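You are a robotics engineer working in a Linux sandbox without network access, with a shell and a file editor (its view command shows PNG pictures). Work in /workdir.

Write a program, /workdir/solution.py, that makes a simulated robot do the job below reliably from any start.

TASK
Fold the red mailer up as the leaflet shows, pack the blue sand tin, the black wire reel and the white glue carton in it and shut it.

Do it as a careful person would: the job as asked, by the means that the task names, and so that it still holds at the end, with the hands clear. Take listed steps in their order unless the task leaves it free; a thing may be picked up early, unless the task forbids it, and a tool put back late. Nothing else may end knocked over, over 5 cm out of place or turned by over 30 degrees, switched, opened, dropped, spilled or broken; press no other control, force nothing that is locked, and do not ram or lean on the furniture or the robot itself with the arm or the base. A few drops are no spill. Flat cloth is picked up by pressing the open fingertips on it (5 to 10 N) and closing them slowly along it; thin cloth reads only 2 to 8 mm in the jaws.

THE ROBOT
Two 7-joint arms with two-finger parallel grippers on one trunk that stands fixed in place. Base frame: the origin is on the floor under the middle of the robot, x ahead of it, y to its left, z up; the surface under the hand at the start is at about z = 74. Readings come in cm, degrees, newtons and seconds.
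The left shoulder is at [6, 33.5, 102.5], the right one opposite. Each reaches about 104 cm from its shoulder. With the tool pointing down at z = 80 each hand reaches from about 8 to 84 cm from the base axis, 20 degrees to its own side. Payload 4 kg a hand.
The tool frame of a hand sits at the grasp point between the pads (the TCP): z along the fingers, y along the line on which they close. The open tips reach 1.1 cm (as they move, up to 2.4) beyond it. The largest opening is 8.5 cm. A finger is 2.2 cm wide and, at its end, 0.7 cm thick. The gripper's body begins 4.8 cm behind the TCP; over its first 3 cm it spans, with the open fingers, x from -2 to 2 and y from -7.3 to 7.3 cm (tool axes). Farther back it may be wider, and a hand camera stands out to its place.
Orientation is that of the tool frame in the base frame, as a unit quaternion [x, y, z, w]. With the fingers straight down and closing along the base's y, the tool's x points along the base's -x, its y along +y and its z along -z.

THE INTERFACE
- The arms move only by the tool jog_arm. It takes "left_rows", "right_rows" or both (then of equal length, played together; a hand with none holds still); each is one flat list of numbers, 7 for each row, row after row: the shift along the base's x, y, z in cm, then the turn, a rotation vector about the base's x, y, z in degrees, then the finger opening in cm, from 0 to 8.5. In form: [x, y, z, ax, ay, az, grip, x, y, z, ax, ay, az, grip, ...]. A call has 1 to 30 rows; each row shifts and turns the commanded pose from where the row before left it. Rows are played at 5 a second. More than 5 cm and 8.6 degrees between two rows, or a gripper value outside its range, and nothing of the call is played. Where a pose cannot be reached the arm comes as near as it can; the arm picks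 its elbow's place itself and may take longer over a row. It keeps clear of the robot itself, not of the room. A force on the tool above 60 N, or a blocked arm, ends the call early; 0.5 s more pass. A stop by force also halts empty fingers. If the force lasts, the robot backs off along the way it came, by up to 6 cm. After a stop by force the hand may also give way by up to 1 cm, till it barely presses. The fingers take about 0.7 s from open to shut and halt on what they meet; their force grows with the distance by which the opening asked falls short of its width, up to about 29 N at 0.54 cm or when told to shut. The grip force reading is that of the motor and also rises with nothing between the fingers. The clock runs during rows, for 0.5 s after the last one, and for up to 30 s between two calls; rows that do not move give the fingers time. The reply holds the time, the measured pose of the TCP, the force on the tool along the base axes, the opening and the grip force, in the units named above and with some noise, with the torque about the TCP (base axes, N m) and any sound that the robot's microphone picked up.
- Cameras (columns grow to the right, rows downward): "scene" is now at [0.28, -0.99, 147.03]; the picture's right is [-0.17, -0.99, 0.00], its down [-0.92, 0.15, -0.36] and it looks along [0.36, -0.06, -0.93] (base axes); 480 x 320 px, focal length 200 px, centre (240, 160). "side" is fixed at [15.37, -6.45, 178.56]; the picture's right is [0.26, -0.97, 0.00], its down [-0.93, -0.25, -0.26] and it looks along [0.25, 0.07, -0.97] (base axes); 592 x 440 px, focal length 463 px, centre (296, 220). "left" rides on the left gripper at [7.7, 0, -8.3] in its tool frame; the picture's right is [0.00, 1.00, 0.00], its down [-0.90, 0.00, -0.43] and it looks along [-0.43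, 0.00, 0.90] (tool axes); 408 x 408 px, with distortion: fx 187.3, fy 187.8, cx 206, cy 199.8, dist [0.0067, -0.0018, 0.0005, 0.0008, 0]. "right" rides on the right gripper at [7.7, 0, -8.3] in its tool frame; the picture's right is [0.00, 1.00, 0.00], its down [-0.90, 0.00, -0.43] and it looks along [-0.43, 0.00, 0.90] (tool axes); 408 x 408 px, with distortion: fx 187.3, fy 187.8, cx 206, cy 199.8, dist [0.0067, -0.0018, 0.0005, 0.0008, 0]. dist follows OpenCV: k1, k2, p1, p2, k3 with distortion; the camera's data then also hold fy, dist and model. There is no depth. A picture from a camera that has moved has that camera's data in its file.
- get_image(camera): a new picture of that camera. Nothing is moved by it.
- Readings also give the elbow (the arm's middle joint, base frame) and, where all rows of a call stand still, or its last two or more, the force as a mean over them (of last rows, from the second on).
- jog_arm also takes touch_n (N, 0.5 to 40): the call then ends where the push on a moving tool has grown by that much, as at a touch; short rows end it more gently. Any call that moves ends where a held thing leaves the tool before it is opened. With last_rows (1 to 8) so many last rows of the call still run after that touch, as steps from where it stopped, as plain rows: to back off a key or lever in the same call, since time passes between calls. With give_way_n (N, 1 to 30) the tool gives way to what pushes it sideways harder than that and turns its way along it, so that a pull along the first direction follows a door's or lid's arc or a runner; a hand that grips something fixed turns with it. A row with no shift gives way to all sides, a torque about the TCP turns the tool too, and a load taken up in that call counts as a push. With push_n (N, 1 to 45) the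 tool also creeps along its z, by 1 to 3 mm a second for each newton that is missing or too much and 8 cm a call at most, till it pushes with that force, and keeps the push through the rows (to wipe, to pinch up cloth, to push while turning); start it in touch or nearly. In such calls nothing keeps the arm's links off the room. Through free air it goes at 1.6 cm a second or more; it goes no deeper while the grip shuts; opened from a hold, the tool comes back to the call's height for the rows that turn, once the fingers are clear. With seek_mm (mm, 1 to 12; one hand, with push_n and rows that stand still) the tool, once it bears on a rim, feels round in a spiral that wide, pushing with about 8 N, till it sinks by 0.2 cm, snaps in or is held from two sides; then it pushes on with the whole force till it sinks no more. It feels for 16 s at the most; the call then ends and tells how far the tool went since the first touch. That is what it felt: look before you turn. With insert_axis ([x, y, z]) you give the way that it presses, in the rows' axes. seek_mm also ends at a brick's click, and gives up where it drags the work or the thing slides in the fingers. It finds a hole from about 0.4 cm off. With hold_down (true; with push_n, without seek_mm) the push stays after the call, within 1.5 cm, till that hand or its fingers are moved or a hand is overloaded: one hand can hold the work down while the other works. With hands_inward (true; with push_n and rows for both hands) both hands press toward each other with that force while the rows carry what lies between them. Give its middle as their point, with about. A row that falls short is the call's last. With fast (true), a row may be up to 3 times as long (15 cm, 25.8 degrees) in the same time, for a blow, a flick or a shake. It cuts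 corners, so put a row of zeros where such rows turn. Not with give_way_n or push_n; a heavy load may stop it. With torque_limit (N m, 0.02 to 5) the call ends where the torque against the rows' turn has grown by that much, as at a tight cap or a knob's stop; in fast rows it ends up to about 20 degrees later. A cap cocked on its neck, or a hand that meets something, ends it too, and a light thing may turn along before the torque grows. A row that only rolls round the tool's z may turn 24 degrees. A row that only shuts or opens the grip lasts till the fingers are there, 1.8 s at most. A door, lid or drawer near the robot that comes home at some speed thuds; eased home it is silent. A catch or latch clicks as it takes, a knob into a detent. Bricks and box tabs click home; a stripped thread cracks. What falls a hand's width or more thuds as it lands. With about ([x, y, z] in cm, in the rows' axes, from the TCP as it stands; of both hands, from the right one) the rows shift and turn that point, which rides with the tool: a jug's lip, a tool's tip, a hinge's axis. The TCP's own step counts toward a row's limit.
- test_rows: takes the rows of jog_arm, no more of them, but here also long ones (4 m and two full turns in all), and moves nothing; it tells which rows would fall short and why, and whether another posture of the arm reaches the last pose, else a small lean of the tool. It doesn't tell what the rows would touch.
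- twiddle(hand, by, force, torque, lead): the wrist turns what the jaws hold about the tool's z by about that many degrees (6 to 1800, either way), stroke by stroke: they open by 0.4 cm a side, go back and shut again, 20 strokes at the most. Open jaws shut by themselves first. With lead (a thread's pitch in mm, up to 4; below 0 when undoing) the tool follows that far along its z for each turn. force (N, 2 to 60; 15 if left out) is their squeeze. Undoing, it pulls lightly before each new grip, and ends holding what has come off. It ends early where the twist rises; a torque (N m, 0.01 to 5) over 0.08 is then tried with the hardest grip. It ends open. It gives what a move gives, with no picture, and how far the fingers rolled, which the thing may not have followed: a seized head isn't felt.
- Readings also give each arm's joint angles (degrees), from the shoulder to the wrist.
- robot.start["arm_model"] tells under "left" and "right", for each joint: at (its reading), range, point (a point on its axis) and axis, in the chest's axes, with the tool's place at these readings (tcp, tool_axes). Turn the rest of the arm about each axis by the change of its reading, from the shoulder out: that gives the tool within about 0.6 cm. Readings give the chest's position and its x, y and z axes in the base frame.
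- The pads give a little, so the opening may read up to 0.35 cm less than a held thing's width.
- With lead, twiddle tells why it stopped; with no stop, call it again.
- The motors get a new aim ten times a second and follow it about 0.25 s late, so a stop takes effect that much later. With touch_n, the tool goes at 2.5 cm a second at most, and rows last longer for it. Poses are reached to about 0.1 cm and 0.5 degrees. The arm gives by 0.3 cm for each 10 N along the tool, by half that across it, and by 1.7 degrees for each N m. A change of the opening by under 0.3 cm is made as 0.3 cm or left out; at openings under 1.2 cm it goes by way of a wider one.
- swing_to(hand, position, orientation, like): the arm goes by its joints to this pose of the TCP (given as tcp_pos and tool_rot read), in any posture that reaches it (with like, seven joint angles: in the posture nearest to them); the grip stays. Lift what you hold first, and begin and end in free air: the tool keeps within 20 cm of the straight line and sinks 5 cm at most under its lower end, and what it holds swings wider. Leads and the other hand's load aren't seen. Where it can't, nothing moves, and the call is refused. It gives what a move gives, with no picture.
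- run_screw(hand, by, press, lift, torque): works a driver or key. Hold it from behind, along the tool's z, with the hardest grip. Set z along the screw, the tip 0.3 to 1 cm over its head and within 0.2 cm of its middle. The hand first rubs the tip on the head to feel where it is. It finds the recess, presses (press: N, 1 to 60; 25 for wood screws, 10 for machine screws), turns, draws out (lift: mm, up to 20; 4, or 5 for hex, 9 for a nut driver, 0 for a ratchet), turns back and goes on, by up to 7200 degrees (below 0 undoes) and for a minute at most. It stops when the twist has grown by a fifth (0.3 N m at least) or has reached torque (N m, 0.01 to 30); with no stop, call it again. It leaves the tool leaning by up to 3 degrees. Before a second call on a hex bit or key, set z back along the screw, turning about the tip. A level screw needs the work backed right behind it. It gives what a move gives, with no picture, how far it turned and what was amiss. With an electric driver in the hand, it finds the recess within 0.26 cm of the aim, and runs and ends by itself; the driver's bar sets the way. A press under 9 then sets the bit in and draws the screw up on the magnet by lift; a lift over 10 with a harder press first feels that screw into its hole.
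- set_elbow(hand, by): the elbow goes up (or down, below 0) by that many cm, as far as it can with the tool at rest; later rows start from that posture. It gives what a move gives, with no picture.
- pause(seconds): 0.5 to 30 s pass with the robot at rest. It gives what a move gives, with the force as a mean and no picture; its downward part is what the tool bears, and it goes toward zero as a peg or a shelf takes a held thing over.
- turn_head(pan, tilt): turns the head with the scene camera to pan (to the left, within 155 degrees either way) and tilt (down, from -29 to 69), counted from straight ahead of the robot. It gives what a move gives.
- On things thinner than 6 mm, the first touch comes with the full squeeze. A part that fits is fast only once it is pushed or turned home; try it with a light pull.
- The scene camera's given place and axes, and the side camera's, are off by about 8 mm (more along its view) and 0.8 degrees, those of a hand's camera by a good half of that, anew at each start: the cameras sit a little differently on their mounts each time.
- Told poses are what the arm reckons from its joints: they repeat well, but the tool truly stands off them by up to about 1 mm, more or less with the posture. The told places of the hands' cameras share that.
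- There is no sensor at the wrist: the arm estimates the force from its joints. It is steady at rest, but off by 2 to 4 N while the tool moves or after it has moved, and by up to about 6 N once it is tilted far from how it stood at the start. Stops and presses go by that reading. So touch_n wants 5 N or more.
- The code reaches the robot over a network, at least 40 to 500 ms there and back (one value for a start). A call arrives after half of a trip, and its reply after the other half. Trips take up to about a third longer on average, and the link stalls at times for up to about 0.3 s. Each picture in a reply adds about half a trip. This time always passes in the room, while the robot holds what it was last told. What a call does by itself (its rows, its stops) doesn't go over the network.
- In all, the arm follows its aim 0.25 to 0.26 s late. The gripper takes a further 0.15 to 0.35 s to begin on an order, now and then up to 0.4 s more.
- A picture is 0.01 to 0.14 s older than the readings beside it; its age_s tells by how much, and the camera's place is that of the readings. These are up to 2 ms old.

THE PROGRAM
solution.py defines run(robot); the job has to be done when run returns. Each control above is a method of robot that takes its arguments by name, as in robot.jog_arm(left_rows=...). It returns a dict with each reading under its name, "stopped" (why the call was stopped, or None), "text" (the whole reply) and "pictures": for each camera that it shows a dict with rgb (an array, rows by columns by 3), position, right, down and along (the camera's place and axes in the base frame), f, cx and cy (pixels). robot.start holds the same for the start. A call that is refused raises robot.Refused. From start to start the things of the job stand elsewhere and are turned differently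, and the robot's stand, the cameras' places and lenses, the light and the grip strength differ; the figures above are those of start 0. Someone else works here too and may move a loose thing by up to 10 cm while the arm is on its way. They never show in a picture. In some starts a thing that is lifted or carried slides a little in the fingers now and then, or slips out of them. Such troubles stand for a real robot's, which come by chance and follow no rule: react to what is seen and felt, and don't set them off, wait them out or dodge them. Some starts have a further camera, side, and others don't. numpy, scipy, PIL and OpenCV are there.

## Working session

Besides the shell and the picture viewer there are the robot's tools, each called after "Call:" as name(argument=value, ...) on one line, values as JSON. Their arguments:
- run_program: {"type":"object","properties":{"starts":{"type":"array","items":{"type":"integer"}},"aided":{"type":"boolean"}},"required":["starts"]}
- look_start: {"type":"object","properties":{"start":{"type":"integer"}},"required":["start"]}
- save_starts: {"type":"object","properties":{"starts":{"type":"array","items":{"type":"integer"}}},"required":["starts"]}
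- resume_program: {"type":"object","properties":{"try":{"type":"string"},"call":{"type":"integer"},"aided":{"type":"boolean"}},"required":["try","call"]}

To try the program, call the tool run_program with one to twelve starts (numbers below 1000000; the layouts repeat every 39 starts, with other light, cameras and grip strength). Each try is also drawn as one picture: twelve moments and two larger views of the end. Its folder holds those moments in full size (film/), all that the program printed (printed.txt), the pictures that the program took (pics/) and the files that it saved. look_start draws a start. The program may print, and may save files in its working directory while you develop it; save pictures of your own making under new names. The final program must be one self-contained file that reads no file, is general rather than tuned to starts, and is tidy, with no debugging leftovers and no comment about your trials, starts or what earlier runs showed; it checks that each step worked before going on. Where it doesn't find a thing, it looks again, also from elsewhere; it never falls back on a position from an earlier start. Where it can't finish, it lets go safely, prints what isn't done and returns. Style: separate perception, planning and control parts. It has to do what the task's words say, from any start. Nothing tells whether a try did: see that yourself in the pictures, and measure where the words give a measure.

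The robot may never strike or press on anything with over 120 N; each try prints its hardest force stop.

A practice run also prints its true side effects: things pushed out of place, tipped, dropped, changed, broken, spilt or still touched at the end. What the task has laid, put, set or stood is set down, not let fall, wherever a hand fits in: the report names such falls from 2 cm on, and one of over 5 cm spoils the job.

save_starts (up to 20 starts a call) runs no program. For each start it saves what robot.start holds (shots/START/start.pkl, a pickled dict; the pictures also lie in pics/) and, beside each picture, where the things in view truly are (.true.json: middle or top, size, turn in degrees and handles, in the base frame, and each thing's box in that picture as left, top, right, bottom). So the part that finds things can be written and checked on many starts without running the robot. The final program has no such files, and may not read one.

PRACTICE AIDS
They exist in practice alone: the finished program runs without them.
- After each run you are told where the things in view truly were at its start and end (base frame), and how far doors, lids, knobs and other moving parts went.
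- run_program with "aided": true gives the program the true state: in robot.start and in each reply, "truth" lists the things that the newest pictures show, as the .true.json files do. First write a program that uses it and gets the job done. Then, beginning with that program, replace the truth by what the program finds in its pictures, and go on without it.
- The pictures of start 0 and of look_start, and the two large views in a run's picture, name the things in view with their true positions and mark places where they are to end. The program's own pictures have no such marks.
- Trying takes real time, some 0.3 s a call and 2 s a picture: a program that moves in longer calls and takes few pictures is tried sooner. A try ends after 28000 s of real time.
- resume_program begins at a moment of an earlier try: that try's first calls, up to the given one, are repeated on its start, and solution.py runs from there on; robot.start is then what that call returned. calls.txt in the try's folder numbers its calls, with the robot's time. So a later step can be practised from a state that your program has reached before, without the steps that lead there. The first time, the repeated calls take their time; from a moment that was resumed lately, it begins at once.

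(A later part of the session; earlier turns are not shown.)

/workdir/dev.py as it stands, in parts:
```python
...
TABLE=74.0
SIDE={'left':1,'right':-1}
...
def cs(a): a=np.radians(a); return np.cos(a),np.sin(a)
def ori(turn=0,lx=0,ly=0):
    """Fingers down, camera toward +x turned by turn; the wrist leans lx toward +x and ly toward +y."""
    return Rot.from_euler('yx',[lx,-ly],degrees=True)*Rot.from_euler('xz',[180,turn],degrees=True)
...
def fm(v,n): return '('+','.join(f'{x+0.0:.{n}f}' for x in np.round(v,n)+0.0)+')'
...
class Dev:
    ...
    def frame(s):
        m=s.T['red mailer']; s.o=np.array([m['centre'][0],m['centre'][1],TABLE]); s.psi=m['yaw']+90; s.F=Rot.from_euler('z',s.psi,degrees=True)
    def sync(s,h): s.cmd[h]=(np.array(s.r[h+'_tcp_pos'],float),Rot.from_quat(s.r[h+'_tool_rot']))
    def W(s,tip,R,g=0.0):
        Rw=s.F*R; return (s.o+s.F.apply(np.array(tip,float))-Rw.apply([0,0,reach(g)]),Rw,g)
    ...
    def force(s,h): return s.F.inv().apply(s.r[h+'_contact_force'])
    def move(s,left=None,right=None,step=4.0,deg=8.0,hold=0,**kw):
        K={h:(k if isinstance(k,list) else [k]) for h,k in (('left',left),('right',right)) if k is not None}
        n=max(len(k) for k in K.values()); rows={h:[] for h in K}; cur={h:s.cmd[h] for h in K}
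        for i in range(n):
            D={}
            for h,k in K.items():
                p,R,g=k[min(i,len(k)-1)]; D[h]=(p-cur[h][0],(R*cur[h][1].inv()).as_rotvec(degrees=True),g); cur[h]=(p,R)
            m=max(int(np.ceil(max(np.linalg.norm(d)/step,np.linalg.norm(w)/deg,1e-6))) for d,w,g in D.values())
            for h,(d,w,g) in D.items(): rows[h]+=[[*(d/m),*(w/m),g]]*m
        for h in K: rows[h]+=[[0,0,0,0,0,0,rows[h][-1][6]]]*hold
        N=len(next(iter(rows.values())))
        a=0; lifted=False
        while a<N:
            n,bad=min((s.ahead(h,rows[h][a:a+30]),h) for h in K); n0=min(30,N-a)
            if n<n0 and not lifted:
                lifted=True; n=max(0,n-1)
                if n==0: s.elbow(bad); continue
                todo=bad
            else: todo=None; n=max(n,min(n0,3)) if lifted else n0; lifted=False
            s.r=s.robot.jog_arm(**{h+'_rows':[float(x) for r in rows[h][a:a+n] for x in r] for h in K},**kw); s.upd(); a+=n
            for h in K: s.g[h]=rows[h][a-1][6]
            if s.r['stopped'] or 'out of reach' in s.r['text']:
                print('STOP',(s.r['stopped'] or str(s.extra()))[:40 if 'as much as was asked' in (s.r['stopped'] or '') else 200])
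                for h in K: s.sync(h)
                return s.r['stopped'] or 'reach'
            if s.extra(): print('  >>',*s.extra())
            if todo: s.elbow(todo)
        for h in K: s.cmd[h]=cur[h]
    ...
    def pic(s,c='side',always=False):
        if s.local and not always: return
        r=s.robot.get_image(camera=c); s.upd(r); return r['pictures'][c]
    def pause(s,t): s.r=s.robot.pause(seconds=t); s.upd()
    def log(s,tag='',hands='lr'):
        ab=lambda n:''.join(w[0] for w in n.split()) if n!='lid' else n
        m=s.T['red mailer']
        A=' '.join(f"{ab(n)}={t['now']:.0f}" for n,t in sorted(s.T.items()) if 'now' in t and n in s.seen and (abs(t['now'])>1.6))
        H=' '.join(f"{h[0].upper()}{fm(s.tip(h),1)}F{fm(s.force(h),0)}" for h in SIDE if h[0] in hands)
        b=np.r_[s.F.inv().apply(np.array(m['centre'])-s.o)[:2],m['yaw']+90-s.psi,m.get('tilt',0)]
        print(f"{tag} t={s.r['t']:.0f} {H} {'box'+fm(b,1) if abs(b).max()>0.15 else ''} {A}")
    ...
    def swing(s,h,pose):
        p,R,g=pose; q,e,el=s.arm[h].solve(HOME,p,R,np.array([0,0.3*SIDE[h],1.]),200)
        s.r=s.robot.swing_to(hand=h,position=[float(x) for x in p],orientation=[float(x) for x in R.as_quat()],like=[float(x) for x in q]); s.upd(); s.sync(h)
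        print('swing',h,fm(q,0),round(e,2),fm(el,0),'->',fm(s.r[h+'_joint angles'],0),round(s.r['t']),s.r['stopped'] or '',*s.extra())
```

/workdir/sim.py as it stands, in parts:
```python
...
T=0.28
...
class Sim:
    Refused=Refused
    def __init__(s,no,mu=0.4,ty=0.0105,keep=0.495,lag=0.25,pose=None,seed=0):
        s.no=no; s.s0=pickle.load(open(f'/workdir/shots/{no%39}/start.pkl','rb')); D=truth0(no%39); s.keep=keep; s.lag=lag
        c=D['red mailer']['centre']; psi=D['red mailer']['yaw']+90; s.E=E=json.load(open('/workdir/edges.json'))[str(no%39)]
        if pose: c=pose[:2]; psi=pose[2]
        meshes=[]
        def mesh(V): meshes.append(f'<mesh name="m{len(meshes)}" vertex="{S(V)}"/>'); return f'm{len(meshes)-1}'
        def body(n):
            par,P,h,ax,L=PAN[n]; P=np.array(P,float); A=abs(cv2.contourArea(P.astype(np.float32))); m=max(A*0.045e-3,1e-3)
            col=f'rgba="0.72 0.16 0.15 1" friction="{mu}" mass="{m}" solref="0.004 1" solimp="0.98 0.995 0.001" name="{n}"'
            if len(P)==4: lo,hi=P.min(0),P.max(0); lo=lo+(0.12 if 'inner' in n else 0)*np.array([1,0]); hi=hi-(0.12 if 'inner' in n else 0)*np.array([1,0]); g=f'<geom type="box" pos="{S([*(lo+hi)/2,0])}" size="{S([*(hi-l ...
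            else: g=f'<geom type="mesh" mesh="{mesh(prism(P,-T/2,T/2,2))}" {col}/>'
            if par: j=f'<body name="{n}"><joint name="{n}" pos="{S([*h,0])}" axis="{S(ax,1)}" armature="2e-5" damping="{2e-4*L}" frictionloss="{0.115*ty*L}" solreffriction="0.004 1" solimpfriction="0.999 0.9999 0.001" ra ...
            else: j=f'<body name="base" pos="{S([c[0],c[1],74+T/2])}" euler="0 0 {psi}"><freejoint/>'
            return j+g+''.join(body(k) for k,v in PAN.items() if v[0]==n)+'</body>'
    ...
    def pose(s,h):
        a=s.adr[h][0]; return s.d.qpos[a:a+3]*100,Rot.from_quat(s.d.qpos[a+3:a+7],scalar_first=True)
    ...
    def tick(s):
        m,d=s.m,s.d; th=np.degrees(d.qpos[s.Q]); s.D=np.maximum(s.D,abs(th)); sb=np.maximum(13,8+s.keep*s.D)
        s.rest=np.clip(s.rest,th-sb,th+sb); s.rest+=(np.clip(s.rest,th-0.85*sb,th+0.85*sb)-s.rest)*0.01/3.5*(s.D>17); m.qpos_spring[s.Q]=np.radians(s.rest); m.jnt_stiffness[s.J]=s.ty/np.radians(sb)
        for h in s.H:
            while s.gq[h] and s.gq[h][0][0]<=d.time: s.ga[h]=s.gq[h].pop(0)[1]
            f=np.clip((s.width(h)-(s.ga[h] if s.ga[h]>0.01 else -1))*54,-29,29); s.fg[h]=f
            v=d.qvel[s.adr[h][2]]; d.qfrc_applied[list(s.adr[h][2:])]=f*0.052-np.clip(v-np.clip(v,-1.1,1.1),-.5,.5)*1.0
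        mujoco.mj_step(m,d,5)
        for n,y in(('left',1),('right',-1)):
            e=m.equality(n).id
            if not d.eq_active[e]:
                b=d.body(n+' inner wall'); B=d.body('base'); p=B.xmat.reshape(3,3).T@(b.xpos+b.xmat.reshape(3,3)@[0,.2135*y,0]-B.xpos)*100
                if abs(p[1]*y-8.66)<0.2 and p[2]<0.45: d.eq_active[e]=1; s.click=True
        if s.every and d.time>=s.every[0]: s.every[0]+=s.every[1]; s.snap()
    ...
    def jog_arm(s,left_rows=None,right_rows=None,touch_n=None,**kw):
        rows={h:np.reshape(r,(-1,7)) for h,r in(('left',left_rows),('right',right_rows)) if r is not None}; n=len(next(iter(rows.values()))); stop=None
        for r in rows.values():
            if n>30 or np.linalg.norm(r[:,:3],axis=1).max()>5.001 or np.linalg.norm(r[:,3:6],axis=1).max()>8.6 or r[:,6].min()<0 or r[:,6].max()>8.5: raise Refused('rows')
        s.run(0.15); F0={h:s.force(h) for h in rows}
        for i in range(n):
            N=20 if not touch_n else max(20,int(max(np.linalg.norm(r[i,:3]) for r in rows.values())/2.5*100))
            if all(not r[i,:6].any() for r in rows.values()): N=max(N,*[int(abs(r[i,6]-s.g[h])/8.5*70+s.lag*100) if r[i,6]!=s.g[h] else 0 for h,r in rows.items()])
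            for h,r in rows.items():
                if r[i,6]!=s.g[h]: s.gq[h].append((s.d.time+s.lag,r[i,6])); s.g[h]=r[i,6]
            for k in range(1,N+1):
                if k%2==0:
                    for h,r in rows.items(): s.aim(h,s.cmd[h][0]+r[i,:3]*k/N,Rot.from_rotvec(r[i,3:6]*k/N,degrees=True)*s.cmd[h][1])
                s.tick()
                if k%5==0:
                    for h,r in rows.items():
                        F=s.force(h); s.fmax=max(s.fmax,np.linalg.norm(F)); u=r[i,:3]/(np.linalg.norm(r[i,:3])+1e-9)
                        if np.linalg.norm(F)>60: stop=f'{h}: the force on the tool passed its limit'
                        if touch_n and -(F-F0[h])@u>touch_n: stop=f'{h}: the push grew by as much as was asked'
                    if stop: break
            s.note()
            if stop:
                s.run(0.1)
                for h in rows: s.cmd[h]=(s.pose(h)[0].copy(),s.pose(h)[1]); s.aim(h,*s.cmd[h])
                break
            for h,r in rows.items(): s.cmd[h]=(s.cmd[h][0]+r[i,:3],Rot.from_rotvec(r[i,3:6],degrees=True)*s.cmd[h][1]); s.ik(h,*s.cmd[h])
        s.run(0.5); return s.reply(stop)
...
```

View /workdir/runs/019_start38/film.png

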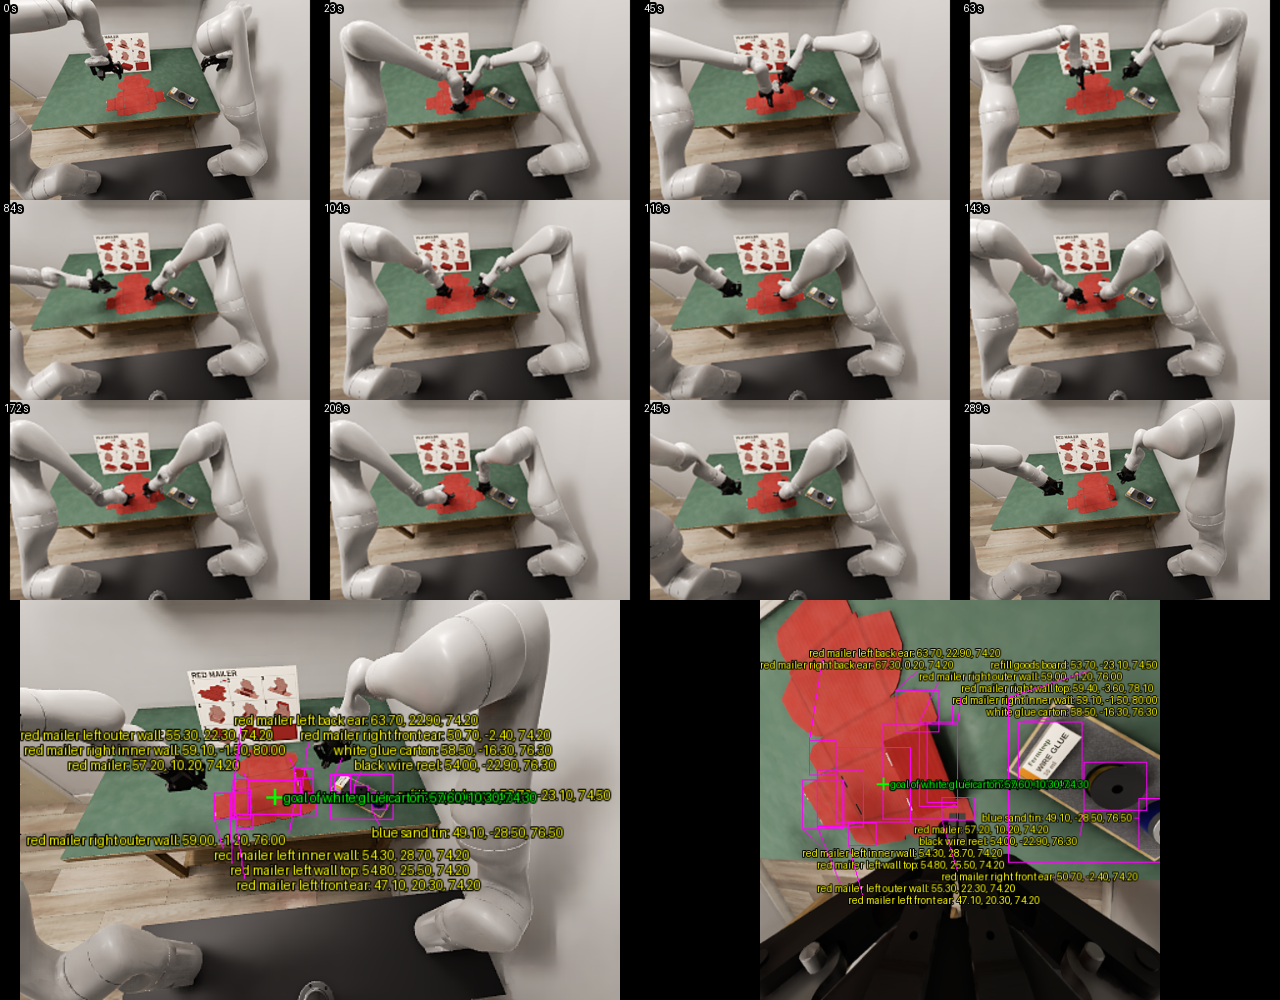

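```bash
cd /workdir
python3 - <<'E'
import re
s=open('sim.py').read()
s=s.replace("mu=0.4,ty","mu=0.33,ty")
s=s.replace('''friction="{mu}" mass="{m}" solref''','''friction="{mu}" priority="2" mass="{m}" solref''')
s=s.replace("m.jnt_stiffness[s.J]=s.ty/np.radians(sb)","m.jnt_stiffness[s.J]=s.ty*np.interp(s.D,[14,25],[1.3,1])/np.radians(sb)")
s=s.replace("for h in rows: s.cmd[h]=(s.pose(h)[0].copy()","for h in s.H: s.cmd[h]=(s.pose(h)[0].copy()")
open('sim.py','w').write(s)
d=open('dev.py').read()
d=d.replace("for h in K: s.sync(h)\n                return","for h in SIDE: s.sync(h)\n                return")
d=d.replace("    def move(s,left","    def lean(s,h):\n        z=-(s.F.inv()*Rot.from_quat(s.r[h+'_tool_rot'])).apply([0,0,1]); return np.degrees([np.arcsin(z[0]),np.arctan2(z[1],z[2])])\n    def move(s,left")
d=d.replace("b=np.r_[s.F.inv().apply(np.array(m['centre'])-s.o)[:2],m['yaw']+90-s.psi,","b=np.r_[s.F.inv().apply(np.array(m['centre'])-s.o)[:2],(m['yaw']+270-s.psi)%360-180,")
open('dev.py','w').write(d)
E
cat > p2.py <<'E'
def corner(R,n,g=0):
    """Offset from the middle of the tips to the tip corner that leads along n."""
    x,y,z=R.as_matrix().T; return 1.1*np.clip(x@n*6,-1,1)*x+(0.6+g/2)*np.clip(y@n*6,-1,1)*y
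class Side:
    """Mirror helper: by and turns are given for the box's left side."""
    def __init__(m,d,s):
        m.d=d; m.s=s; k=s*(1 if cs(d.psi)[0]>0 else -1); m.a,m.b=('left','right')[::k]
    def P(m,tip,turn=0,lx=0,ly=0,g=0,n=None,sign=1):
        s=m.s*sign; R=ori(turn,lx,ly); t=np.array(tip,float)
        if n is not None: t=t-corner(R,np.array(n,float),g)
        return m.d.W(t*[1,s,1],ori(turn*s,lx,ly*s),g)
    def Q(m,*a,**k): return m.P(*a,sign=-1,**k)
    def go(m,a=None,b=None,**k): return m.d.move(**{m.a:a,m.b:b},**k)
DOWN=(0,0,-1)
def front(d,s,pres=(2.0,)):
    m=Side(d,s); P,Q=m.P,m.Q; Y=-2.5
    H=lambda x,z:Q([x,-Y,z],0,10,40,n=DOWN)
    def A(a,pre,lean,hc=0.14):
        c,n=cs(a); u,v=cs(lean); return P([-5.65-(5.77-pre)*c-1.1*u+hc*v,Y,0.14+(5.77-pre*(a>20))*n-1.1*v-hc*u],0,-lean)
    m.go(P([-13.6,Y,10]),H(2,10))
    for pre in pres:
        m.go(P([-13.6,Y,0.8]),H(2,0.8)); m.go(P([-13.6,Y,-0.1]),H(1.4,-1.8),step=0.6); d.log('touch')
        m.go([A(0,0.0,0,0.18),A(0,pre,pre*1.5)],[H(1.4,-1.8),H(1.4-pre*0.3,-1.8)],step=0.4); d.log(f'in {pre} {fm(d.lean(m.a),1)}')
        m.go([A(a,pre,l) for a,l in ((2,7),(4,12),(6,16),(9,18),(13,18),(18,18))]+[A(a,min(pre,p),l) for a,p,l in ((25,1.5,14),(32,1.2,10),(40,1.0,5),(50,0.9,0),(56,0.8,0))]); d.log('lift')
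        up=d.T['front wall']['now']>30
        m.go([P([-13,Y,4.5]),P([-13.6,5 if up else Y,0.8])],H(1.4,-1.8 if up else 0.8)); d.log('rel',''); d.frame()
        if up: break
    else: raise SystemExit
    def F(a,r=4.7,push=0.2):
        c,n=cs(a); v=np.array([n,0,c]); return P(np.array([-5.65-r*c,5,0.14+r*n])+(push-0.14)*v,n=v)
    B=lambda a,pre,h:P([-5.65-(5.77-pre)*cs(a)[0]-1.1,5,-h+5.8*cs(a)[1]])
    m.go([P([-13.4,5,0.2]),B(12,0.7,1.05)]+[B(a,0.8,1.3) for a in range(22,93,10)]+[F(a) for a in range(100,165,10)]+[F(165,push=1.2)]); d.pause(6); d.log('press')
    m.go([F(a) for a in range(160,89,-10)]+[P([-9.5,5,4.7]),P([-9.5,5,12])]); m.go(None,Q([2,4,12],0,10,40)); d.log('front','')
def grip_front(d,s,turn=-90):
    m=Side(d,s); d.frame(); G=lambda z,g,x=-5.65:m.P([x,3,z],turn,g=g)
    m.go([G(12,5),G(3.5,5)]); m.go(G(2.2,0),hold=4); d.log('grip'); return G
def carry(d,s,*goals):
    m=Side(d,s); K=[]
    for x,y,psi in goals:
        o0,p0=d.o.copy(),d.psi; n=max(4,int(abs(psi-p0)/8))
        for f in np.arange(1,n+1)/n:
            d.o=o0+f*(np.array([x,y,TABLE])-o0); d.psi=p0+f*(psi-p0); d.F=Rot.from_euler('z',d.psi,degrees=True); K.append(m.P([-5.65,3,2.3],-90))
    m.go(K,step=2,deg=5); d.log('carried'); return m
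def break_back(d,s):
    m=Side(d,s); P,Q=m.P,m.Q; H=lambda z:Q([9.8,5,z],0,0,35,n=DOWN)
    m.go(None,[H(12),H(0.8),H(-0.9)]); d.log('hold')
    U=lambda a:P(np.array([5.65-11.3*cs(a)[0],3,0.14+11.3*cs(a)[1]])+2.06*np.array([cs(a*0.25)[1],0,cs(a*0.25)[0]]),-90,lx=a*0.25)
    m.go([U(a) for a in range(10,71,10)]); d.pause(3); d.log('up')
    m.go(None,[H(1),Q([9.8,18,8],0,0,35),Q([8,24,14],0,0,35)]); m.go([U(a) for a in range(60,-1,-10)]); d.log('down')
    m.go(P([-5.65,3,3.5],-90,g=4),hold=2); m.go(P([-5.65,5,13],-90,g=4)); d.log('free')
def back(d,s):
    m=Side(d,s); P,Q=m.P,m.Q; d.frame()
    H=lambda z:Q([-2,7.5,z],90,-5,33,n=DOWN)
    def S(a,r=12.4,y=10.8,ly=55,push=0,turn=-80):
        c,n=cs(a); v=np.array([-n,0,c]); return P(np.array([5.65+r*c,y,0.14+r*n])+(push-0.14)*v,turn,-8*(ly>25),ly,n=v)
    m.go([P([0,22,14],-90,-8,30),P([17,20,8],-90,-8,55),P([17.5,17,1.8],-90,-8,55)],[Q([-2,18,14],90,0,30),H(10),H(0.8),H(-1.3)]); d.log('ready')
    m.go([P([17.5,10.8,1.8],-90,-8,55)]+[S(a) for a in range(20,109,8)]); d.pause(3); d.log('115')
    m.go([S(a) for a in range(100,49,-10)]); d.log('rel')
    H2=lambda z:Q([-1,14.3,z],0,0,35,n=DOWN)
    m.go(None,[H(3),Q([-1,14.3,6],90,0,25),H2(6),H2(0.8),H2(-1.4)]); d.frame()
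    up=[S(a,turn=np.interp(a,[70,120],[-80,0])) for a in range(60,126,10)]+[S(128,9,8,42,0,0),S(132,6.5,6,30,0,0)]+[S(a,4.7,4.5,15,0,0) for a in (135,145,155)]
    m.go(up,step=2.5); d.log('slid',m.a[0])
    m.go(S(165,4.7,4.5,15,1.2,0),step=0.6); d.pause(6); d.log('press')
    m.go(up[:0:-1]+[P([11,20,14],-60,-8,45)],step=2.5)
    m.go([P([-2,24,16],-40,0,30),P([-2,28,16],0,0,15)],Q([-2,24,16],0,0,15)); d.log('back','')
def turn_round(d,s,x,y):
    m=Side(d,s); d.frame(); m.go(m.P([-7,10,15],-45),m.Q([-2,32,24],0,0,15)); grip_front(d,s); x0=min(d.o[0]+6,max(x,d.o[0]))
    carry(d,s,(x0,y,0),(x0,y,180*s),(x,y,180*s)); m.go(m.P([-5.65,3,3.5],-90,g=4),hold=2); m.go(m.P([-5.65,3,14],-90,g=4)); d.frame(); d.log('turned','')
    m=Side(d,-s); m.go(m.P(**PARK),m.Q(**PARK))
PARK=dict(tip=[-2,22,15],turn=150,lx=0,ly=15)
def hold_base(m,y=3.5):
    H=lambda z:m.Q([-1.2,y,z],90,-8,20,n=DOWN)
    m.d.frame(); m.go(None,[m.Q([-2,9,12],90,-8,20),H(8),H(0.8)],step=2.5); m.go(None,H(-1.4),step=0.7)
def park(m):
    m.go(None,[m.Q([-1.2,3.5,3],90,-8,20),m.Q([-2,6,12],90,-8,20),m.Q(**PARK)],step=2.5)
def ears(d,s):
    m=Side(d,s); P=m.P; d.frame()
    for f in (1,-1):
        o=(90,-20 if f>0 else 0,28)
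        def E(e,r=4.3):
            c,n=cs(e); v=np.array([-f*c,-n,0]); R=ori(*o)
            return P(np.array([f*(5.65-r*n),9+r*c,1.5])-0.14*v-corner(R,v)*[1,1,0],*o)
        m.go([P([0,19,10],*o),P([f*11.5,17,8],*o),P([f*11.5,13.4,1.5],*o)],step=3)
        m.go([E(e) for e in range(0,151,10)],step=1.5); d.pause(5); d.log('ear',m.a[0])
        m.go([E(e) for e in range(140,59,-10)]+[P([0,16,4],*o),P([0,19,10],*o)],step=2); d.log('  rel','')
def side(d,s,pre=0.5):
    m=Side(d,s); d.frame(); X=-0.5; T=180
    P=lambda y,z,ly=0,g=0:m.P([X,y,z],T,0,ly,g)
    def K(y,z,ly,hc=0.0,g=0):
        """The inner face of the inner finger, hc above its end, lies at (y, z)."""
        u,v=cs(ly); return P(y+(0.6+g/2)*u-hc*v,z-(0.6+g/2)*v-hc*u,ly,g)
    m.go([P(23.2,10),P(23.2,0.8)],step=3); m.go(P(23.2,-0.1),step=0.6)
    m.go([K(21.35,-0.05,0),K(21.35-pre,-0.03,1)],step=0.4); d.log('in')
    m.go([K(21.35-pre,0.14+h,l,0.15) for h,l in ((0.2,6),(0.4,14),(0.6,22),(0.8,30),(1.0,38),(1.1,45))],step=0.5); d.log('lean')
    m.go([K(20.2,0.95,45)],step=0.5); d.log('under')
    arc=lambda a,r:(9.33+r*cs(a)[0]+0.14*cs(a)[1],0.14+r*cs(a)[1]-0.14*cs(a)[0])
    m.go([K(*arc(a,np.interp(a,[30,70],[10.8,7.9])),np.interp(a,[50,90],[45,30])) for a in range(10,91,8)],step=1.5); d.log('outer')
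    def C(b,r,ly,g=0,h1=91):
        p=np.array([9.33,0.14])+5.8*np.array(cs(h1))+0.67*np.array(cs(h1+min(b,92)))+r*np.array(cs(h1+b)); c,n=cs(h1+b)
        return K(p[0]+0.14*n,p[1]-0.14*c,ly,g=g)
    for b in (20,40,60):
        m.go([C(b-10,1.4,30),C(b,1.4,30)],step=0.3); d.log(f'H2 {b}',m.a[0])
    m.go([C(70,2,30),C(80,2.7,30)],step=0.5); m.go(C(80,2.9,30,3.0),hold=3); m.go(C(90,3.2,30,4.6),hold=3); d.log('over',m.a[0])
    def G(g,z,ly,y=9.47):
        return K(y-g*cs(ly)[0],z+g*cs(ly)[1],ly,g=g) if 0 else P(y-g/2*cs(ly)[0],z+g/2*cs(ly)[1],ly,g)
    def glide(*K):
        K=np.array(K,float); out=[]
        for u,v in zip(K,K[1:]):
            n=max(2,int(np.ceil(abs(u[0]-v[0])/0.35))); out+=[G(*(u+(v-u)*f)) for f in np.arange(1,n+1)/n]
        m.go(out,step=0.3,deg=3)
    glide((4.6,3.8,30),(3.8,2.8,15)); d.log('narrow',m.a[0])
    glide((3.8,2.8,15),(2.0,2.0,0)); d.log('down',m.a[0])
    p,R,g=G(0.9,2.0,0); m.go((p,R,0),hold=5); d.log('pinch',m.a[0])
    m.go((p,R,2.5),hold=3); d.log('open')
    m.go([P(9,10,0,2.5),m.P(**PARK)]); d.log('side','')
E
cat > t2.py <<'E'
def run(robot):
    d=Dev(robot); d.frame(); W=d.W
    s=1 if np.hypot(*(d.o[:2]+d.F.apply([-13,0,0])[:2]-[6,33.5]))>42 else -1
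    m=Side(d,s)
    d.swing(m.a,m.P([-8,10,25])); d.swing(m.b,m.Q([3,18,25]))
    front(d,s,(0.7,1.1,1.5,2.0,2.4)); grip_front(d,s); carry(d,s,(min(d.o[0],max(52,d.o[0]-3)),14,0)); break_back(d,s); back(d,1)
    turn_round(d,1,max(48,d.o[0]),15)
    m=Side(d,1); hold_base(m); ears(d,1); m.go(m.P(**PARK)); park(m)
    m=Side(d,-1); hold_base(m); ears(d,-1); m.go(m.P(**PARK)); d.pic(m.a); side(d,-1); d.pic(m.a); park(m)
    m=Side(d,1); hold_base(m); side(d,1); park(m); d.pic('left'); d.pic('right')
E
cat dev.py p2.py t2.py > solution.py; python3 sim.py 38 | cut -c1-230
```

```text
swing left (-11,22,-41,91,15,72,-39) 0.0 (21,36,142) -> (-11,22,-41,91,15,72,-39) 0 
swing right (19,43,-18,50,12,88,-26) 0.0 (33,-24,133) -> (19,43,-18,50,12,88,-26) 1 
touch t=5 L(-13.6,-2.5,0.0)F(0,0,1) R(0.9,-2.2,0.6)F(6,-1,29)  
in 0.7 (-0.6,0.0) t=7 L(-12.5,-2.5,0.0)F(-10,0,0) R(0.8,-2.1,0.6)F(7,0,29)  
lift t=10 L(-10.0,-2.5,4.3)F(-6,0,2) R(0.7,-2.1,0.6)F(5,0,29)  fw=57
rel t=11   fw=23
press t=22 L(-2.3,5.0,1.5)F(-6,0,17) R(0.9,-2.1,0.6)F(6,0,29)  fw=164 lfe=-85 rfe=-85
front t=26   fw=95 lfe=-43 rfe=-43
grip t=31 L(-5.6,3.0,2.3)F(0,0,1) R(2.0,-4.0,12.0)F(0,0,0)  fw=90 lfe=-43 rfe=-43
carried t=33 L(-5.6,3.0,2.3)F(0,0,0) R(5.2,-7.1,12.0)F(0,0,0)  fw=90 lfe=-43 rfe=-43
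hold t=35 L(-5.6,3.0,2.3)F(0,0,0) R(9.8,-4.5,0.5)F(0,0,16)  fw=90 lfe=-43 rfe=-43
up t=40 L(2.2,3.0,12.7)F(-2,0,0) R(9.8,-4.5,0.5)F(1,0,16) box(3.6,0.1,0.0,68.0) bw=68 fw=40 lfe=-43 rfe=-43
elbow right (39,-25,128) (14,53,2,78,-48,52,18) 41
down t=45 L(-5.6,3.0,2.3)F(0,0,1) R(8.0,-24.0,14.0)F(0,0,0)  bw=29 fw=90 lfe=-43 rfe=-43
free t=47 L(-5.7,5.0,13.0)F(0,0,0) R(8.0,-24.0,14.0)F(0,0,0)  bw=29 fw=86 lfe=-43 rfe=-43
elbow left (30,45,135) (-25,39,2,94,-41,63,138) 51
ready t=53 L(17.5,17.0,1.8)F(0,0,0) R(-1.7,-6.6,0.9)F(0,0,23)  bw=29 fw=86 lfe=-42 rfe=-42
  >> touch: left prong~left lid wing, right driver~right lid wing
115 t=60 L(2.8,10.4,12.9)F(2,1,1) R(-1.8,-6.6,0.9)F(-1,0,23) box(-0.3,0.1,2.0,0.0) bw=99 fw=86 lfe=-42 llw=8 lid=7 rfe=-42 rlw=-4
  >> touch: left prong~left lid wing
rel t=62 L(14.1,11.6,8.6)F(0,1,0) R(-1.8,-6.6,0.9)F(-1,0,23) box(-0.3,0.1,2.0,0.0) bw=54 fw=86 lfe=-42 rfe=-42
  >> touch: left prong~left lid wing
  >> touch: left prong~left lid wing
slid t=71 L(2.9,4.0,3.1)F(5,1,10) box(-0.2,0.1,1.0,0.0) bw=143 fw=86 lbe=-5 lfe=-42 rbe=-5 rfe=-42
press t=79 L(2.3,3.9,1.8)F(5,0,19) R(-0.9,-13.6,0.5)F(0,0,23) box(-0.3,0.0,2.0,0.0) bw=161 fw=82 lbe=-79 lfe=-41 lid=-13 rbe=-79 rfe=-42
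back t=87  box(-0.4,0.0,2.0,0.0) bw=93 fw=83 lbe=-41 lfe=-41 rbe=-41 rfe=-42
grip t=93 L(-5.6,3.0,2.2)F(0,0,1) R(-2.0,-32.0,24.0)F(0,0,0)  bw=88 fw=90 lbe=-41 lfe=-41 rbe=-41 rfe=-42
carried t=105 L(-5.6,3.0,2.3)F(0,0,0) R(0.2,33.3,24.0)F(0,0,0)  bw=82 fw=90 lbe=-41 lfe=-41 rbe=-35 rfe=-41
turned t=107   bw=83 fw=87 lbe=-40 lfe=-41 rbe=-35 rfe=-41
  >> touch: left driver~lid, right prong~left back ear
ear t=128 R(2.8,6.3,1.5)F(-1,1,0) box(0.0,-0.2,0.0,0.0) bw=88 fw=86 lbe=146 lfe=-40 rbe=-36 rfe=-41
  rel t=132  box(0.0,-0.2,0.0,0.0) bw=88 fw=86 lbe=84 lfe=-40 rbe=-36 rfe=-41
  >> touch: right prong~left front ear
ear t=144 R(-2.7,6.4,1.5)F(1,1,0) box(0.0,-0.3,0.0,0.0) bw=88 fw=87 lbe=83 lfe=144 rbe=-36 rfe=-41
  rel t=148  box(0.0,-0.3,0.0,0.0) bw=87 fw=87 lbe=83 lfe=83 rbe=-36 rfe=-40
  >> touch: left prong~right back ear
ear t=172 L(2.8,-6.3,1.5)F(-1,-1,0) box(-0.1,0.3,0.0,0.0) bw=88 fw=87 lbe=83 lfe=82 rbe=145 rfe=-40
  rel t=175  box(-0.1,0.2,0.0,0.0) bw=88 fw=87 lbe=82 lfe=82 rbe=84 rfe=-40
  >> touch: left prong~right front ear
ear t=188 L(-2.7,-6.4,1.5)F(1,-1,0) box(-0.1,0.3,0.0,0.0) bw=88 fw=87 lbe=82 lfe=81 rbe=83 rfe=144
  rel t=191  box(-0.1,0.3,0.0,0.0) bw=88 fw=87 lbe=82 lfe=81 rbe=83 rfe=83
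in t=199 L(-0.5,-21.8,0.0)F(0,-5,1) R(-0.6,2.2,0.7)F(0,0,25)  bw=87 fw=87 lbe=82 lfe=81 rbe=83 rfe=82
lean t=201 L(-0.5,-21.6,0.7)F(0,-6,0) R(-0.6,2.2,0.7)F(0,0,25)  bw=87 fw=87 lbe=82 lfe=81 rbe=83 rfe=82 row=3 rwt=2
under t=202 L(-0.5,-21.4,0.6)F(0,-11,1) R(-0.6,2.4,0.7)F(0,3,25) box(0.0,0.2,0.0,0.0) bw=87 fw=87 lbe=82 lfe=81 rbe=83 rfe=82 row=2 rwt=2
outer t=206 L(-0.5,-10.0,7.7)F(0,0,0) R(-0.6,2.3,0.7)F(0,2,25) box(0.0,0.2,0.0,0.0) bw=87 fw=87 lbe=82 lfe=81 rbe=82 rfe=82
H2 20 t=207 L(-0.5,-9.1,7.6)F(0,0,0) box(0.0,0.2,0.0,0.0) bw=87 fw=87 lbe=82 lfe=81 rbe=82 rfe=82
H2 40 t=209 L(-0.5,-8.5,7.3)F(0,0,0) box(0.0,0.2,0.0,0.0) bw=87 fw=87 lbe=82 lfe=81 rbe=82 rfe=82
H2 60 t=210 L(-0.5,-8.0,6.8)F(0,0,0) box(0.0,0.2,0.0,0.0) bw=87 fw=87 lbe=82 lfe=81 rbe=82 rfe=82
over t=214 L(-0.5,-7.9,4.6)F(0,0,0) box(0.0,0.2,0.0,0.0) bw=87 fw=87 lbe=81 lfe=81 rbe=82 rfe=58
  >> touch: left prong~right front ear
narrow t=216 L(-0.5,-7.6,3.3)F(0,0,0) box(0.0,0.2,0.0,0.0) bw=87 fw=86 lbe=81 lfe=81 rbe=82 rfe=62
  >> touch: left prong~right front ear
down t=218 L(-0.5,-8.5,2.0)F(0,0,0) box(0.0,0.2,0.0,0.0) bw=87 fw=86 lbe=81 lfe=81 rbe=82 rfe=65
pinch t=220 L(-0.5,-9.0,2.0)F(0,0,0) box(0.0,0.2,0.0,0.0) bw=87 fw=86 lbe=81 lfe=80 rbe=82 rfe=65
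  >> touch: left prong~right front ear
open t=222 L(-0.5,-9.0,2.0)F(0,0,0) R(-0.6,2.2,0.7)F(0,0,25) box(0.0,0.2,0.0,0.0) bw=87 fw=84 lbe=81 lfe=80 rbe=82 rfe=62
side t=224  box(0.0,0.2,0.0,0.0) bw=87 fw=84 lbe=81 lfe=80 rbe=82 rfe=65
in t=238 L(-0.7,-2.5,0.7)F(0,0,25) R(-0.5,21.8,0.0)F(0,5,1)  bw=86 fw=84 lbe=81 lfe=80 rbe=82 rfe=66
elbow right (37,-28,130) (11,49,2,103,-62,40,44) 240
lean t=241 L(-0.7,-2.5,0.7)F(0,0,25) R(-0.5,21.6,0.7)F(0,6,0)  bw=86 fw=84 lbe=81 lfe=80 low=3 lwt=2 rbe=82 rfe=66
under t=242 L(-0.7,-2.7,0.7)F(0,-3,25) R(-0.5,21.4,0.6)F(0,11,1) box(0.0,-0.2,0.0,0.0) bw=86 fw=84 lbe=81 lfe=80 low=2 lwt=2 rbe=82 rfe=66
outer t=246 L(-0.7,-2.6,0.7)F(0,-2,25) R(-0.5,10.0,7.7)F(0,0,0) box(0.0,-0.2,0.0,0.0) bw=86 fw=84 lbe=81 lfe=80 rbe=81 rfe=66
H2 20 t=247 R(-0.5,9.1,7.6)F(0,0,0) box(0.0,-0.2,0.0,0.0) bw=86 fw=84 lbe=81 lfe=80 rbe=81 rfe=66
H2 40 t=249 R(-0.5,8.5,7.3)F(0,0,0) box(0.0,-0.2,0.0,0.0) bw=86 fw=84 lbe=81 lfe=80 rbe=81 rfe=66
H2 60 t=250 R(-0.5,8.0,6.8)F(0,0,0) box(0.0,-0.2,0.0,0.0) bw=86 fw=84 lbe=81 lfe=80 rbe=81 rfe=66
over t=254 R(-0.5,7.9,4.6)F(0,0,0) box(0.0,-0.2,0.0,0.0) bw=86 fw=86 lbe=80 lfe=59 rbe=81 rfe=66
  >> touch: right prong~left front ear
narrow t=256 R(-0.5,7.6,3.3)F(1,0,0) box(0.0,-0.2,0.0,0.0) bw=86 fw=85 lbe=80 lfe=64 rbe=81 rfe=66
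  >> touch: right prong~left front ear
down t=258 R(-0.5,8.5,2.0)F(0,0,0) box(0.0,-0.2,0.0,0.0) bw=86 fw=84 lbe=80 lfe=65 rbe=81 rfe=66
  >> touch: right prong~left front ear
pinch t=260 R(-0.5,9.0,2.0)F(0,0,0) box(0.0,-0.2,0.0,0.0) bw=86 fw=84 lbe=80 lfe=65 rbe=81 rfe=66
open t=262 L(-0.7,-2.5,0.7)F(0,0,25) R(-0.5,9.0,2.0)F(0,0,0) box(0.0,-0.2,0.0,0.0) bw=86 fw=84 lbe=80 lfe=62 rbe=81 rfe=66
side t=264  box(0.0,-0.2,0.0,0.0) bw=86 fw=84 lbe=80 lfe=65 rbe=81 rfe=66
real 23 sim 267 fmax 51
```

```bash
cd /workdir; python3 - <<'E'
s=open('p2.py').read()
s=s[:s.index("def turn_round")]
s=s.replace('''def grip_front(d,s,turn=-90):
    m=Side(d,s); d.frame(); G=lambda z,g,x=-5.65:m.P([x,3,z],turn,g=g)''','''def grip_front(d,s,turn=-90,y=3,ly=0):
    m=Side(d,s); d.frame(); G=lambda z,g,x=-5.65:m.P([x,y,z],turn,0,ly,g=g)''')
s=s.replace("def carry(d,s,*goals):","def carry(d,s,*goals,by=3):").replace("K.append(m.P([-5.65,3,2.3],-90))","K.append(m.P([-5.65,by,2.3],-90))")
s+='''
def turn_round(d,s,x,y):
    m=Side(d,s); d.frame(); m.go(m.P([-7,10,15],-45),m.Q([-2,32,24],0,0,15)); grip_front(d,s,y=-3); x0=min(d.o[0]+6,max(x,d.o[0]))
    carry(d,s,(x0,y,0),(x0,y,180*s),(x,y,180*s),by=-3); m=Side(d,s); let_go(m,0); d.frame(); d.log('turned','')
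PARK=dict(tip=[-2,22,15],turn=150,lx=0,ly=15)
LY=18
def HG(m,z=0,g=0,roll=0,ly=LY):
    return m.Q([-5.65,2+z*0.3*(g>0),2.3+z],90,0,ly+roll,g)
def hold(m):
    m.d.frame(); m.go(m.P(**PARK),[HG(m,11,4.5),HG(m,1.2,4.5)]); m.go(None,HG(m),hold=4); m.d.frame(); m.d.log('hold',m.b[0])
def let_go(m,ly=LY):
    m.go(None,HG(m,1.2,3.5,ly=ly),hold=2); m.go(None,HG(m,11,3.5,ly=ly))
def ears(d,s):
    m=Side(d,s); P=m.P; d.frame()
    for f in (1,-1):
        o=(90,-20 if f>0 else 0,28)
        def E(e,r=4.3):
            c,n=cs(e); v=np.array([-f*c,-n,0]); R=ori(*o)
            return P(np.array([f*(5.65-r*n),9+r*c,1.5])-0.14*v-corner(R,v)*[1,1,0],*o)
        m.go([P([0,19,10],*o),P([f*11.5,17,8],*o),P([f*11.5,13.4,1.5],*o)],step=3)
        m.go([E(e) for e in range(0,151,10)],step=1.5); d.pause(5); d.log('ear',m.a[0])
        m.go([E(e) for e in range(140,59,-10)]+[P([0,16,4],*o),P([0,19,10],*o)],step=2); d.log('  rel','')
def side(d,s):
    m=Side(d,s); d.frame(); T=180
    P=lambda y,z,ly=0,g=0,X=-0.5:m.P([X,y,z],T,0,ly,g)
    def K(y,z,ly,g=0,X=-0.5):
        """The inner tip corner of the inner finger lies at (y, z)."""
        u,v=cs(ly); return P(y+(0.6-g/2)*u if g else y+0.6*u,z-(0.6-g/2)*v if g else z-0.6*v,ly,g,X) if 0 else P(y+(0.6+g/2)*u,z-(0.6+g/2)*v,ly,g,X)
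    m.go([P(24,10,30,0,-3.5),K(22.5,2.2,45,0,-3.5)],HG(m,2.5,roll=4),step=2); d.log('tilt')
    m.go(K(20.3,2.2,45,0,-3.5),step=1.5); m.go(None,HG(m),step=0.7); d.log('under')
    arc=lambda a,r:(9.33+r*cs(a)[0]+0.14*cs(a)[1],0.14+r*cs(a)[1]-0.14*cs(a)[0])
    m.go([K(*arc(a,np.interp(a,[65,87],[10.9,7.9])),45,0,np.interp(a,[40,80],[-3.5,-1.5])) for a in (17,25,33,41,49,57,65,72,78,83,87,90)],step=1.5); d.log('outer')
    def C(b,r,ly,X=-1.5,h1=91):
        p=np.array([9.33,0.14])+5.8*np.array(cs(h1))+0.67*np.array(cs(h1+min(b,92)))+r*np.array(cs(h1+b)); c,n=cs(h1+b)
        return K(p[0]+0.14*n,p[1]-0.14*c,ly,X=X)
    for b in (20,40,60):
        m.go([C(b-10,1.4,45),C(b,1.4,45)],step=0.3); d.log(f'H2 {b}',m.a[0])
    m.go([C(70,2,40),C(80,2.7,35),C(90,3.2,30,-0.5)],step=0.5); d.log('flat',m.a[0])
    def glide(*Ks):
        Ks=np.array(Ks,float); out=[]
        for u,v in zip(Ks,Ks[1:]):
            n=max(2,int(np.ceil(abs(u[3]-v[3])/0.35))); out+=[K(*(u+(v-u)*f)) for f in np.arange(1,n+1)/n]
        m.go(out,step=0.35,deg=3)
    glide((5.4,6.0,30,0),(5.0,6.3,20,2.5),(4.6,6.0,20,5.0)); d.log('over',m.a[0])
    glide((4.6,6.0,20,5.0),(5.0,4.0,12,4.2),(6.0,2.6,5,3.0)); d.log('narrow',m.a[0])
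    glide((6.0,2.6,5,3.0),(7.0,2.0,0,1.9)); d.log('down',m.a[0])
    p,R,g=P(9.0,2.0,0,0.9); m.go((p,R,0),hold=5); d.log('pinch',m.a[0])
    m.go((p,R,2.5),hold=3); d.log('open')
    m.go([P(9,10,0,2.5),m.P(**PARK)]); d.log('side','')
'''
open('p2.py','w').write(s)
t=open('t2.py').read()
t=t[:t.index("    m=Side(d,1); hold_base")]+'''    m=Side(d,1); hold(m); ears(d,1); let_go(m)
    m=Side(d,-1); hold(m); ears(d,-1); m.go(m.P(**PARK)); d.pic(m.a); side(d,-1); d.pic(m.a); let_go(m)
    m=Side(d,1); hold(m); side(d,1); let_go(m); m.go(None,m.Q(**PARK)); d.pic('left'); d.pic('right')
'''
open('t2.py','w').write(t)
E
cat > t1.py <<'E'
PRESET=({'front wall':(88,162),'back wall':(87,162),'ear':(83,146)},)
SIMKW=dict(pose=(50,15,180))
def run(robot):
    d=Dev(robot); d.frame(); m=Side(d,-1); d.swing(m.a,m.P(**PARK)); d.swing(m.b,m.Q(**PARK))
    m=Side(d,-1); hold(m); side(d,-1); let_go(m)
    m=Side(d,1); hold(m); side(d,1); let_go(m)
E
cat dev.py p2.py t1.py > solution.py; python3 sim.py 38 | cut -c1-200
```

```text
swing left (-33,34,-28,92,1,60,-21) 0.0 (25,46,137) -> (-33,34,-28,92,1,60,-21) 1 
swing right (5,35,-25,89,0,52,-55) 0.0 (30,-31,137) -> (5,35,-25,89,0,52,-55) 1 
hold t=6 R(-5.7,2.0,2.4)F(0,0,1)  bw=86 fw=90 lbe=83 lfe=83 rbe=83 rfe=83
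tilt t=8 L(-3.5,-22.9,1.8)F(0,0,0) R(-5.7,2.0,4.8)F(0,0,0) box(0.0,-0.2,0.0,8.0) bw=86 fw=83 lbe=83 lfe=83 rbe=83 rfe=83
  >> touch: left prong~right inner wall
under t=11 L(-3.5,-20.8,1.7)F(0,0,-1) R(-5.6,2.0,2.4)F(0,0,2)  bw=86 fw=90 lbe=83 lfe=83 rbe=83 rfe=83 riw=4 row=8 rwt=4
outer t=15 L(-1.5,-10.0,7.7)F(0,-2,1) R(-5.6,2.1,2.3)F(0,1,1)  bw=86 fw=90 lbe=83 lfe=83 rbe=89 rfe=89 riw=3 row=86 rwt=3
H2 20 t=17 L(-1.5,-9.3,7.6)F(0,-3,1) box(0.0,0.2,0.0,0.0) bw=86 fw=90 lbe=83 lfe=83 rbe=90 rfe=90 riw=3 row=91 rwt=5
H2 40 t=18 L(-1.5,-8.8,7.5)F(0,-6,4) box(0.0,0.3,0.0,0.0) bw=86 fw=90 lbe=83 lfe=83 rbe=91 rfe=90 riw=7 row=91 rwt=11
H2 60 t=20 L(-1.5,-8.2,7.1)F(0,-5,6) box(0.0,0.4,0.0,0.0) bw=86 fw=90 lbe=83 lfe=83 rbe=91 rfe=90 riw=8 row=91 rwt=34
flat t=22 L(-0.6,-5.9,6.1)F(-1,-1,5) box(0.1,0.3,1.0,0.0) bw=89 fw=90 lbe=83 lfe=83 rbe=94 rfe=90 riw=8 row=91 rwt=88
  >> touch: left prong~right wall top
over t=26 L(-0.6,-6.4,6.0)F(-1,16,16) box(0.1,-0.9,-1.0,0.0) bw=90 fw=90 lbe=83 lfe=83 rbe=89 rfe=89 riw=66 row=89 rwt=95
  >> touch: left prong~right wall top
narrow t=28 L(-0.6,-7.4,4.8)F(-1,11,36) box(0.1,-0.9,-1.0,0.0) bw=90 fw=90 lbe=83 lfe=83 rbe=89 rfe=89 riw=76 row=89 rwt=98
  >> touch: left prong~right wall top
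down t=30 L(-0.6,-7.9,4.6)F(-1,10,38) box(0.0,-0.9,-1.0,0.0) bw=90 fw=90 lbe=83 lfe=83 rbe=89 rfe=89 riw=77 row=89 rwt=99
  >> touch: left prong~right wall top, left prong~right inner wall, left knuckle~right wall top
pinch t=31 L(-0.5,-8.4,2.3)F(0,9,4) box(0.0,-0.9,-1.0,0.0) bw=90 fw=90 lbe=83 lfe=83 rbe=89 rfe=89 riw=81 row=89 rwt=96
  >> touch: left prong~right inner wall
open t=33 L(-0.5,-8.2,2.3)F(1,8,2) R(-5.6,1.2,2.3)F(0,-9,0) box(0.0,-2.0,-1.0,0.0) bw=90 fw=90 lbe=83 lfe=83 rbe=89 rfe=89 riw=82 row=89 rwt=95
  >> touch: left prong~right inner wall
side t=35  box(0.0,-1.3,0.0,1.0) bw=90 fw=90 lbe=83 lfe=83 rbe=89 rfe=89 riw=44 row=49 rwt=55
hold t=42 L(-5.7,-2.0,2.4)F(0,0,1)  bw=88 fw=90 lbe=83 lfe=83 rbe=89 rfe=89 riw=43 row=49 rwt=55
elbow right (28,-26,137) (18,34,1,94,-28,48,-17) 44
elbow right (36,-30,131) (7,47,2,100,-60,48,43) 46
tilt t=47 L(-5.7,-2.0,4.8)F(0,0,0) R(-3.5,22.9,1.8)F(0,0,0) box(-0.1,0.2,1.0,10.0) bw=88 fw=80 lbe=83 lfe=83 rbe=89 rfe=89 riw=43 row=48 rwt=54
  >> touch: right prong~left inner wall
under t=49 L(-5.6,-2.0,2.4)F(0,0,1) R(-3.5,20.8,1.7)F(0,0,-1)  bw=88 fw=90 lbe=83 lfe=83 liw=4 low=8 lwt=4 rbe=89 rfe=89 riw=43 row=48 rwt=54
outer t=54 L(-5.6,-2.1,2.4)F(0,-1,1) R(-1.5,10.0,7.7)F(0,2,1)  bw=88 fw=90 lbe=89 lfe=89 liw=3 low=86 lwt=3 rbe=89 rfe=89 riw=43 row=48 rwt=54
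H2 20 t=55 R(-1.5,9.3,7.6)F(0,3,1) box(0.0,-0.2,0.0,0.0) bw=88 fw=90 lbe=90 lfe=90 liw=3 low=91 lwt=5 rbe=89 rfe=89 riw=42 row=48 rwt=54
H2 40 t=57 R(-1.5,8.8,7.5)F(0,6,4) box(0.0,-0.4,0.0,0.0) bw=88 fw=90 lbe=90 lfe=90 liw=7 low=91 lwt=11 rbe=89 rfe=88 riw=42 row=48 rwt=54
H2 60 t=58 R(-1.5,8.2,7.1)F(0,5,6) box(0.0,-0.4,0.0,0.0) bw=88 fw=90 lbe=90 lfe=90 liw=8 low=91 lwt=33 rbe=88 rfe=88 riw=42 row=48 rwt=54
flat t=60 R(-0.6,5.9,6.0)F(-1,1,5) box(0.1,-0.3,-1.0,0.0) bw=89 fw=90 lbe=91 lfe=90 liw=8 low=90 lwt=88 rbe=88 rfe=88 riw=42 row=48 rwt=54
  >> touch: right prong~left wall top
over t=64 R(-0.6,6.4,6.0)F(-1,-16,15) box(0.1,0.9,1.0,0.0) bw=90 fw=90 lbe=89 lfe=89 liw=66 low=89 lwt=95 rbe=88 rfe=88 riw=42 row=48 rwt=54
  >> touch: right prong~left wall top
narrow t=67 R(-0.6,7.4,4.8)F(-1,-11,36) box(0.1,0.9,1.0,0.0) bw=90 fw=90 lbe=89 lfe=89 liw=76 low=89 lwt=98 rbe=88 rfe=88 riw=42 row=48 rwt=53
  >> touch: right prong~left wall top
down t=68 R(-0.5,7.9,4.6)F(-1,-10,38) box(0.0,0.9,1.0,0.0) bw=90 fw=90 lbe=89 lfe=89 liw=77 low=89 lwt=99 rbe=88 rfe=88 riw=42 row=48 rwt=53
  >> touch: right prong~left wall top, right prong~left inner wall
pinch t=70 R(-0.5,8.4,2.3)F(0,-9,4) box(0.0,0.8,1.0,0.0) bw=90 fw=90 lbe=89 lfe=89 liw=81 low=89 lwt=96 rbe=88 rfe=88 riw=42 row=48 rwt=53
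  >> touch: right knuckle~left wall top, right prong~left inner wall sound: a click
open t=72 L(-5.6,-1.1,2.4)F(1,13,1) R(-0.5,8.1,2.3)F(-1,-14,4) box(0.0,1.8,1.0,1.0) bw=90 fw=90 lbe=89 lfe=89 liw=87 low=89 lwt=93 rbe=88 rfe=88 riw=42 row=47 rwt=53
  >> touch: right prong~left inner wall
side t=74  box(0.0,1.1,0.0,1.0) bw=90 fw=90 lbe=89 lfe=89 liw=88 low=89 lwt=92 rbe=88 rfe=88 riw=42 row=47 rwt=53
real 6 sim 76 fmax 42
```

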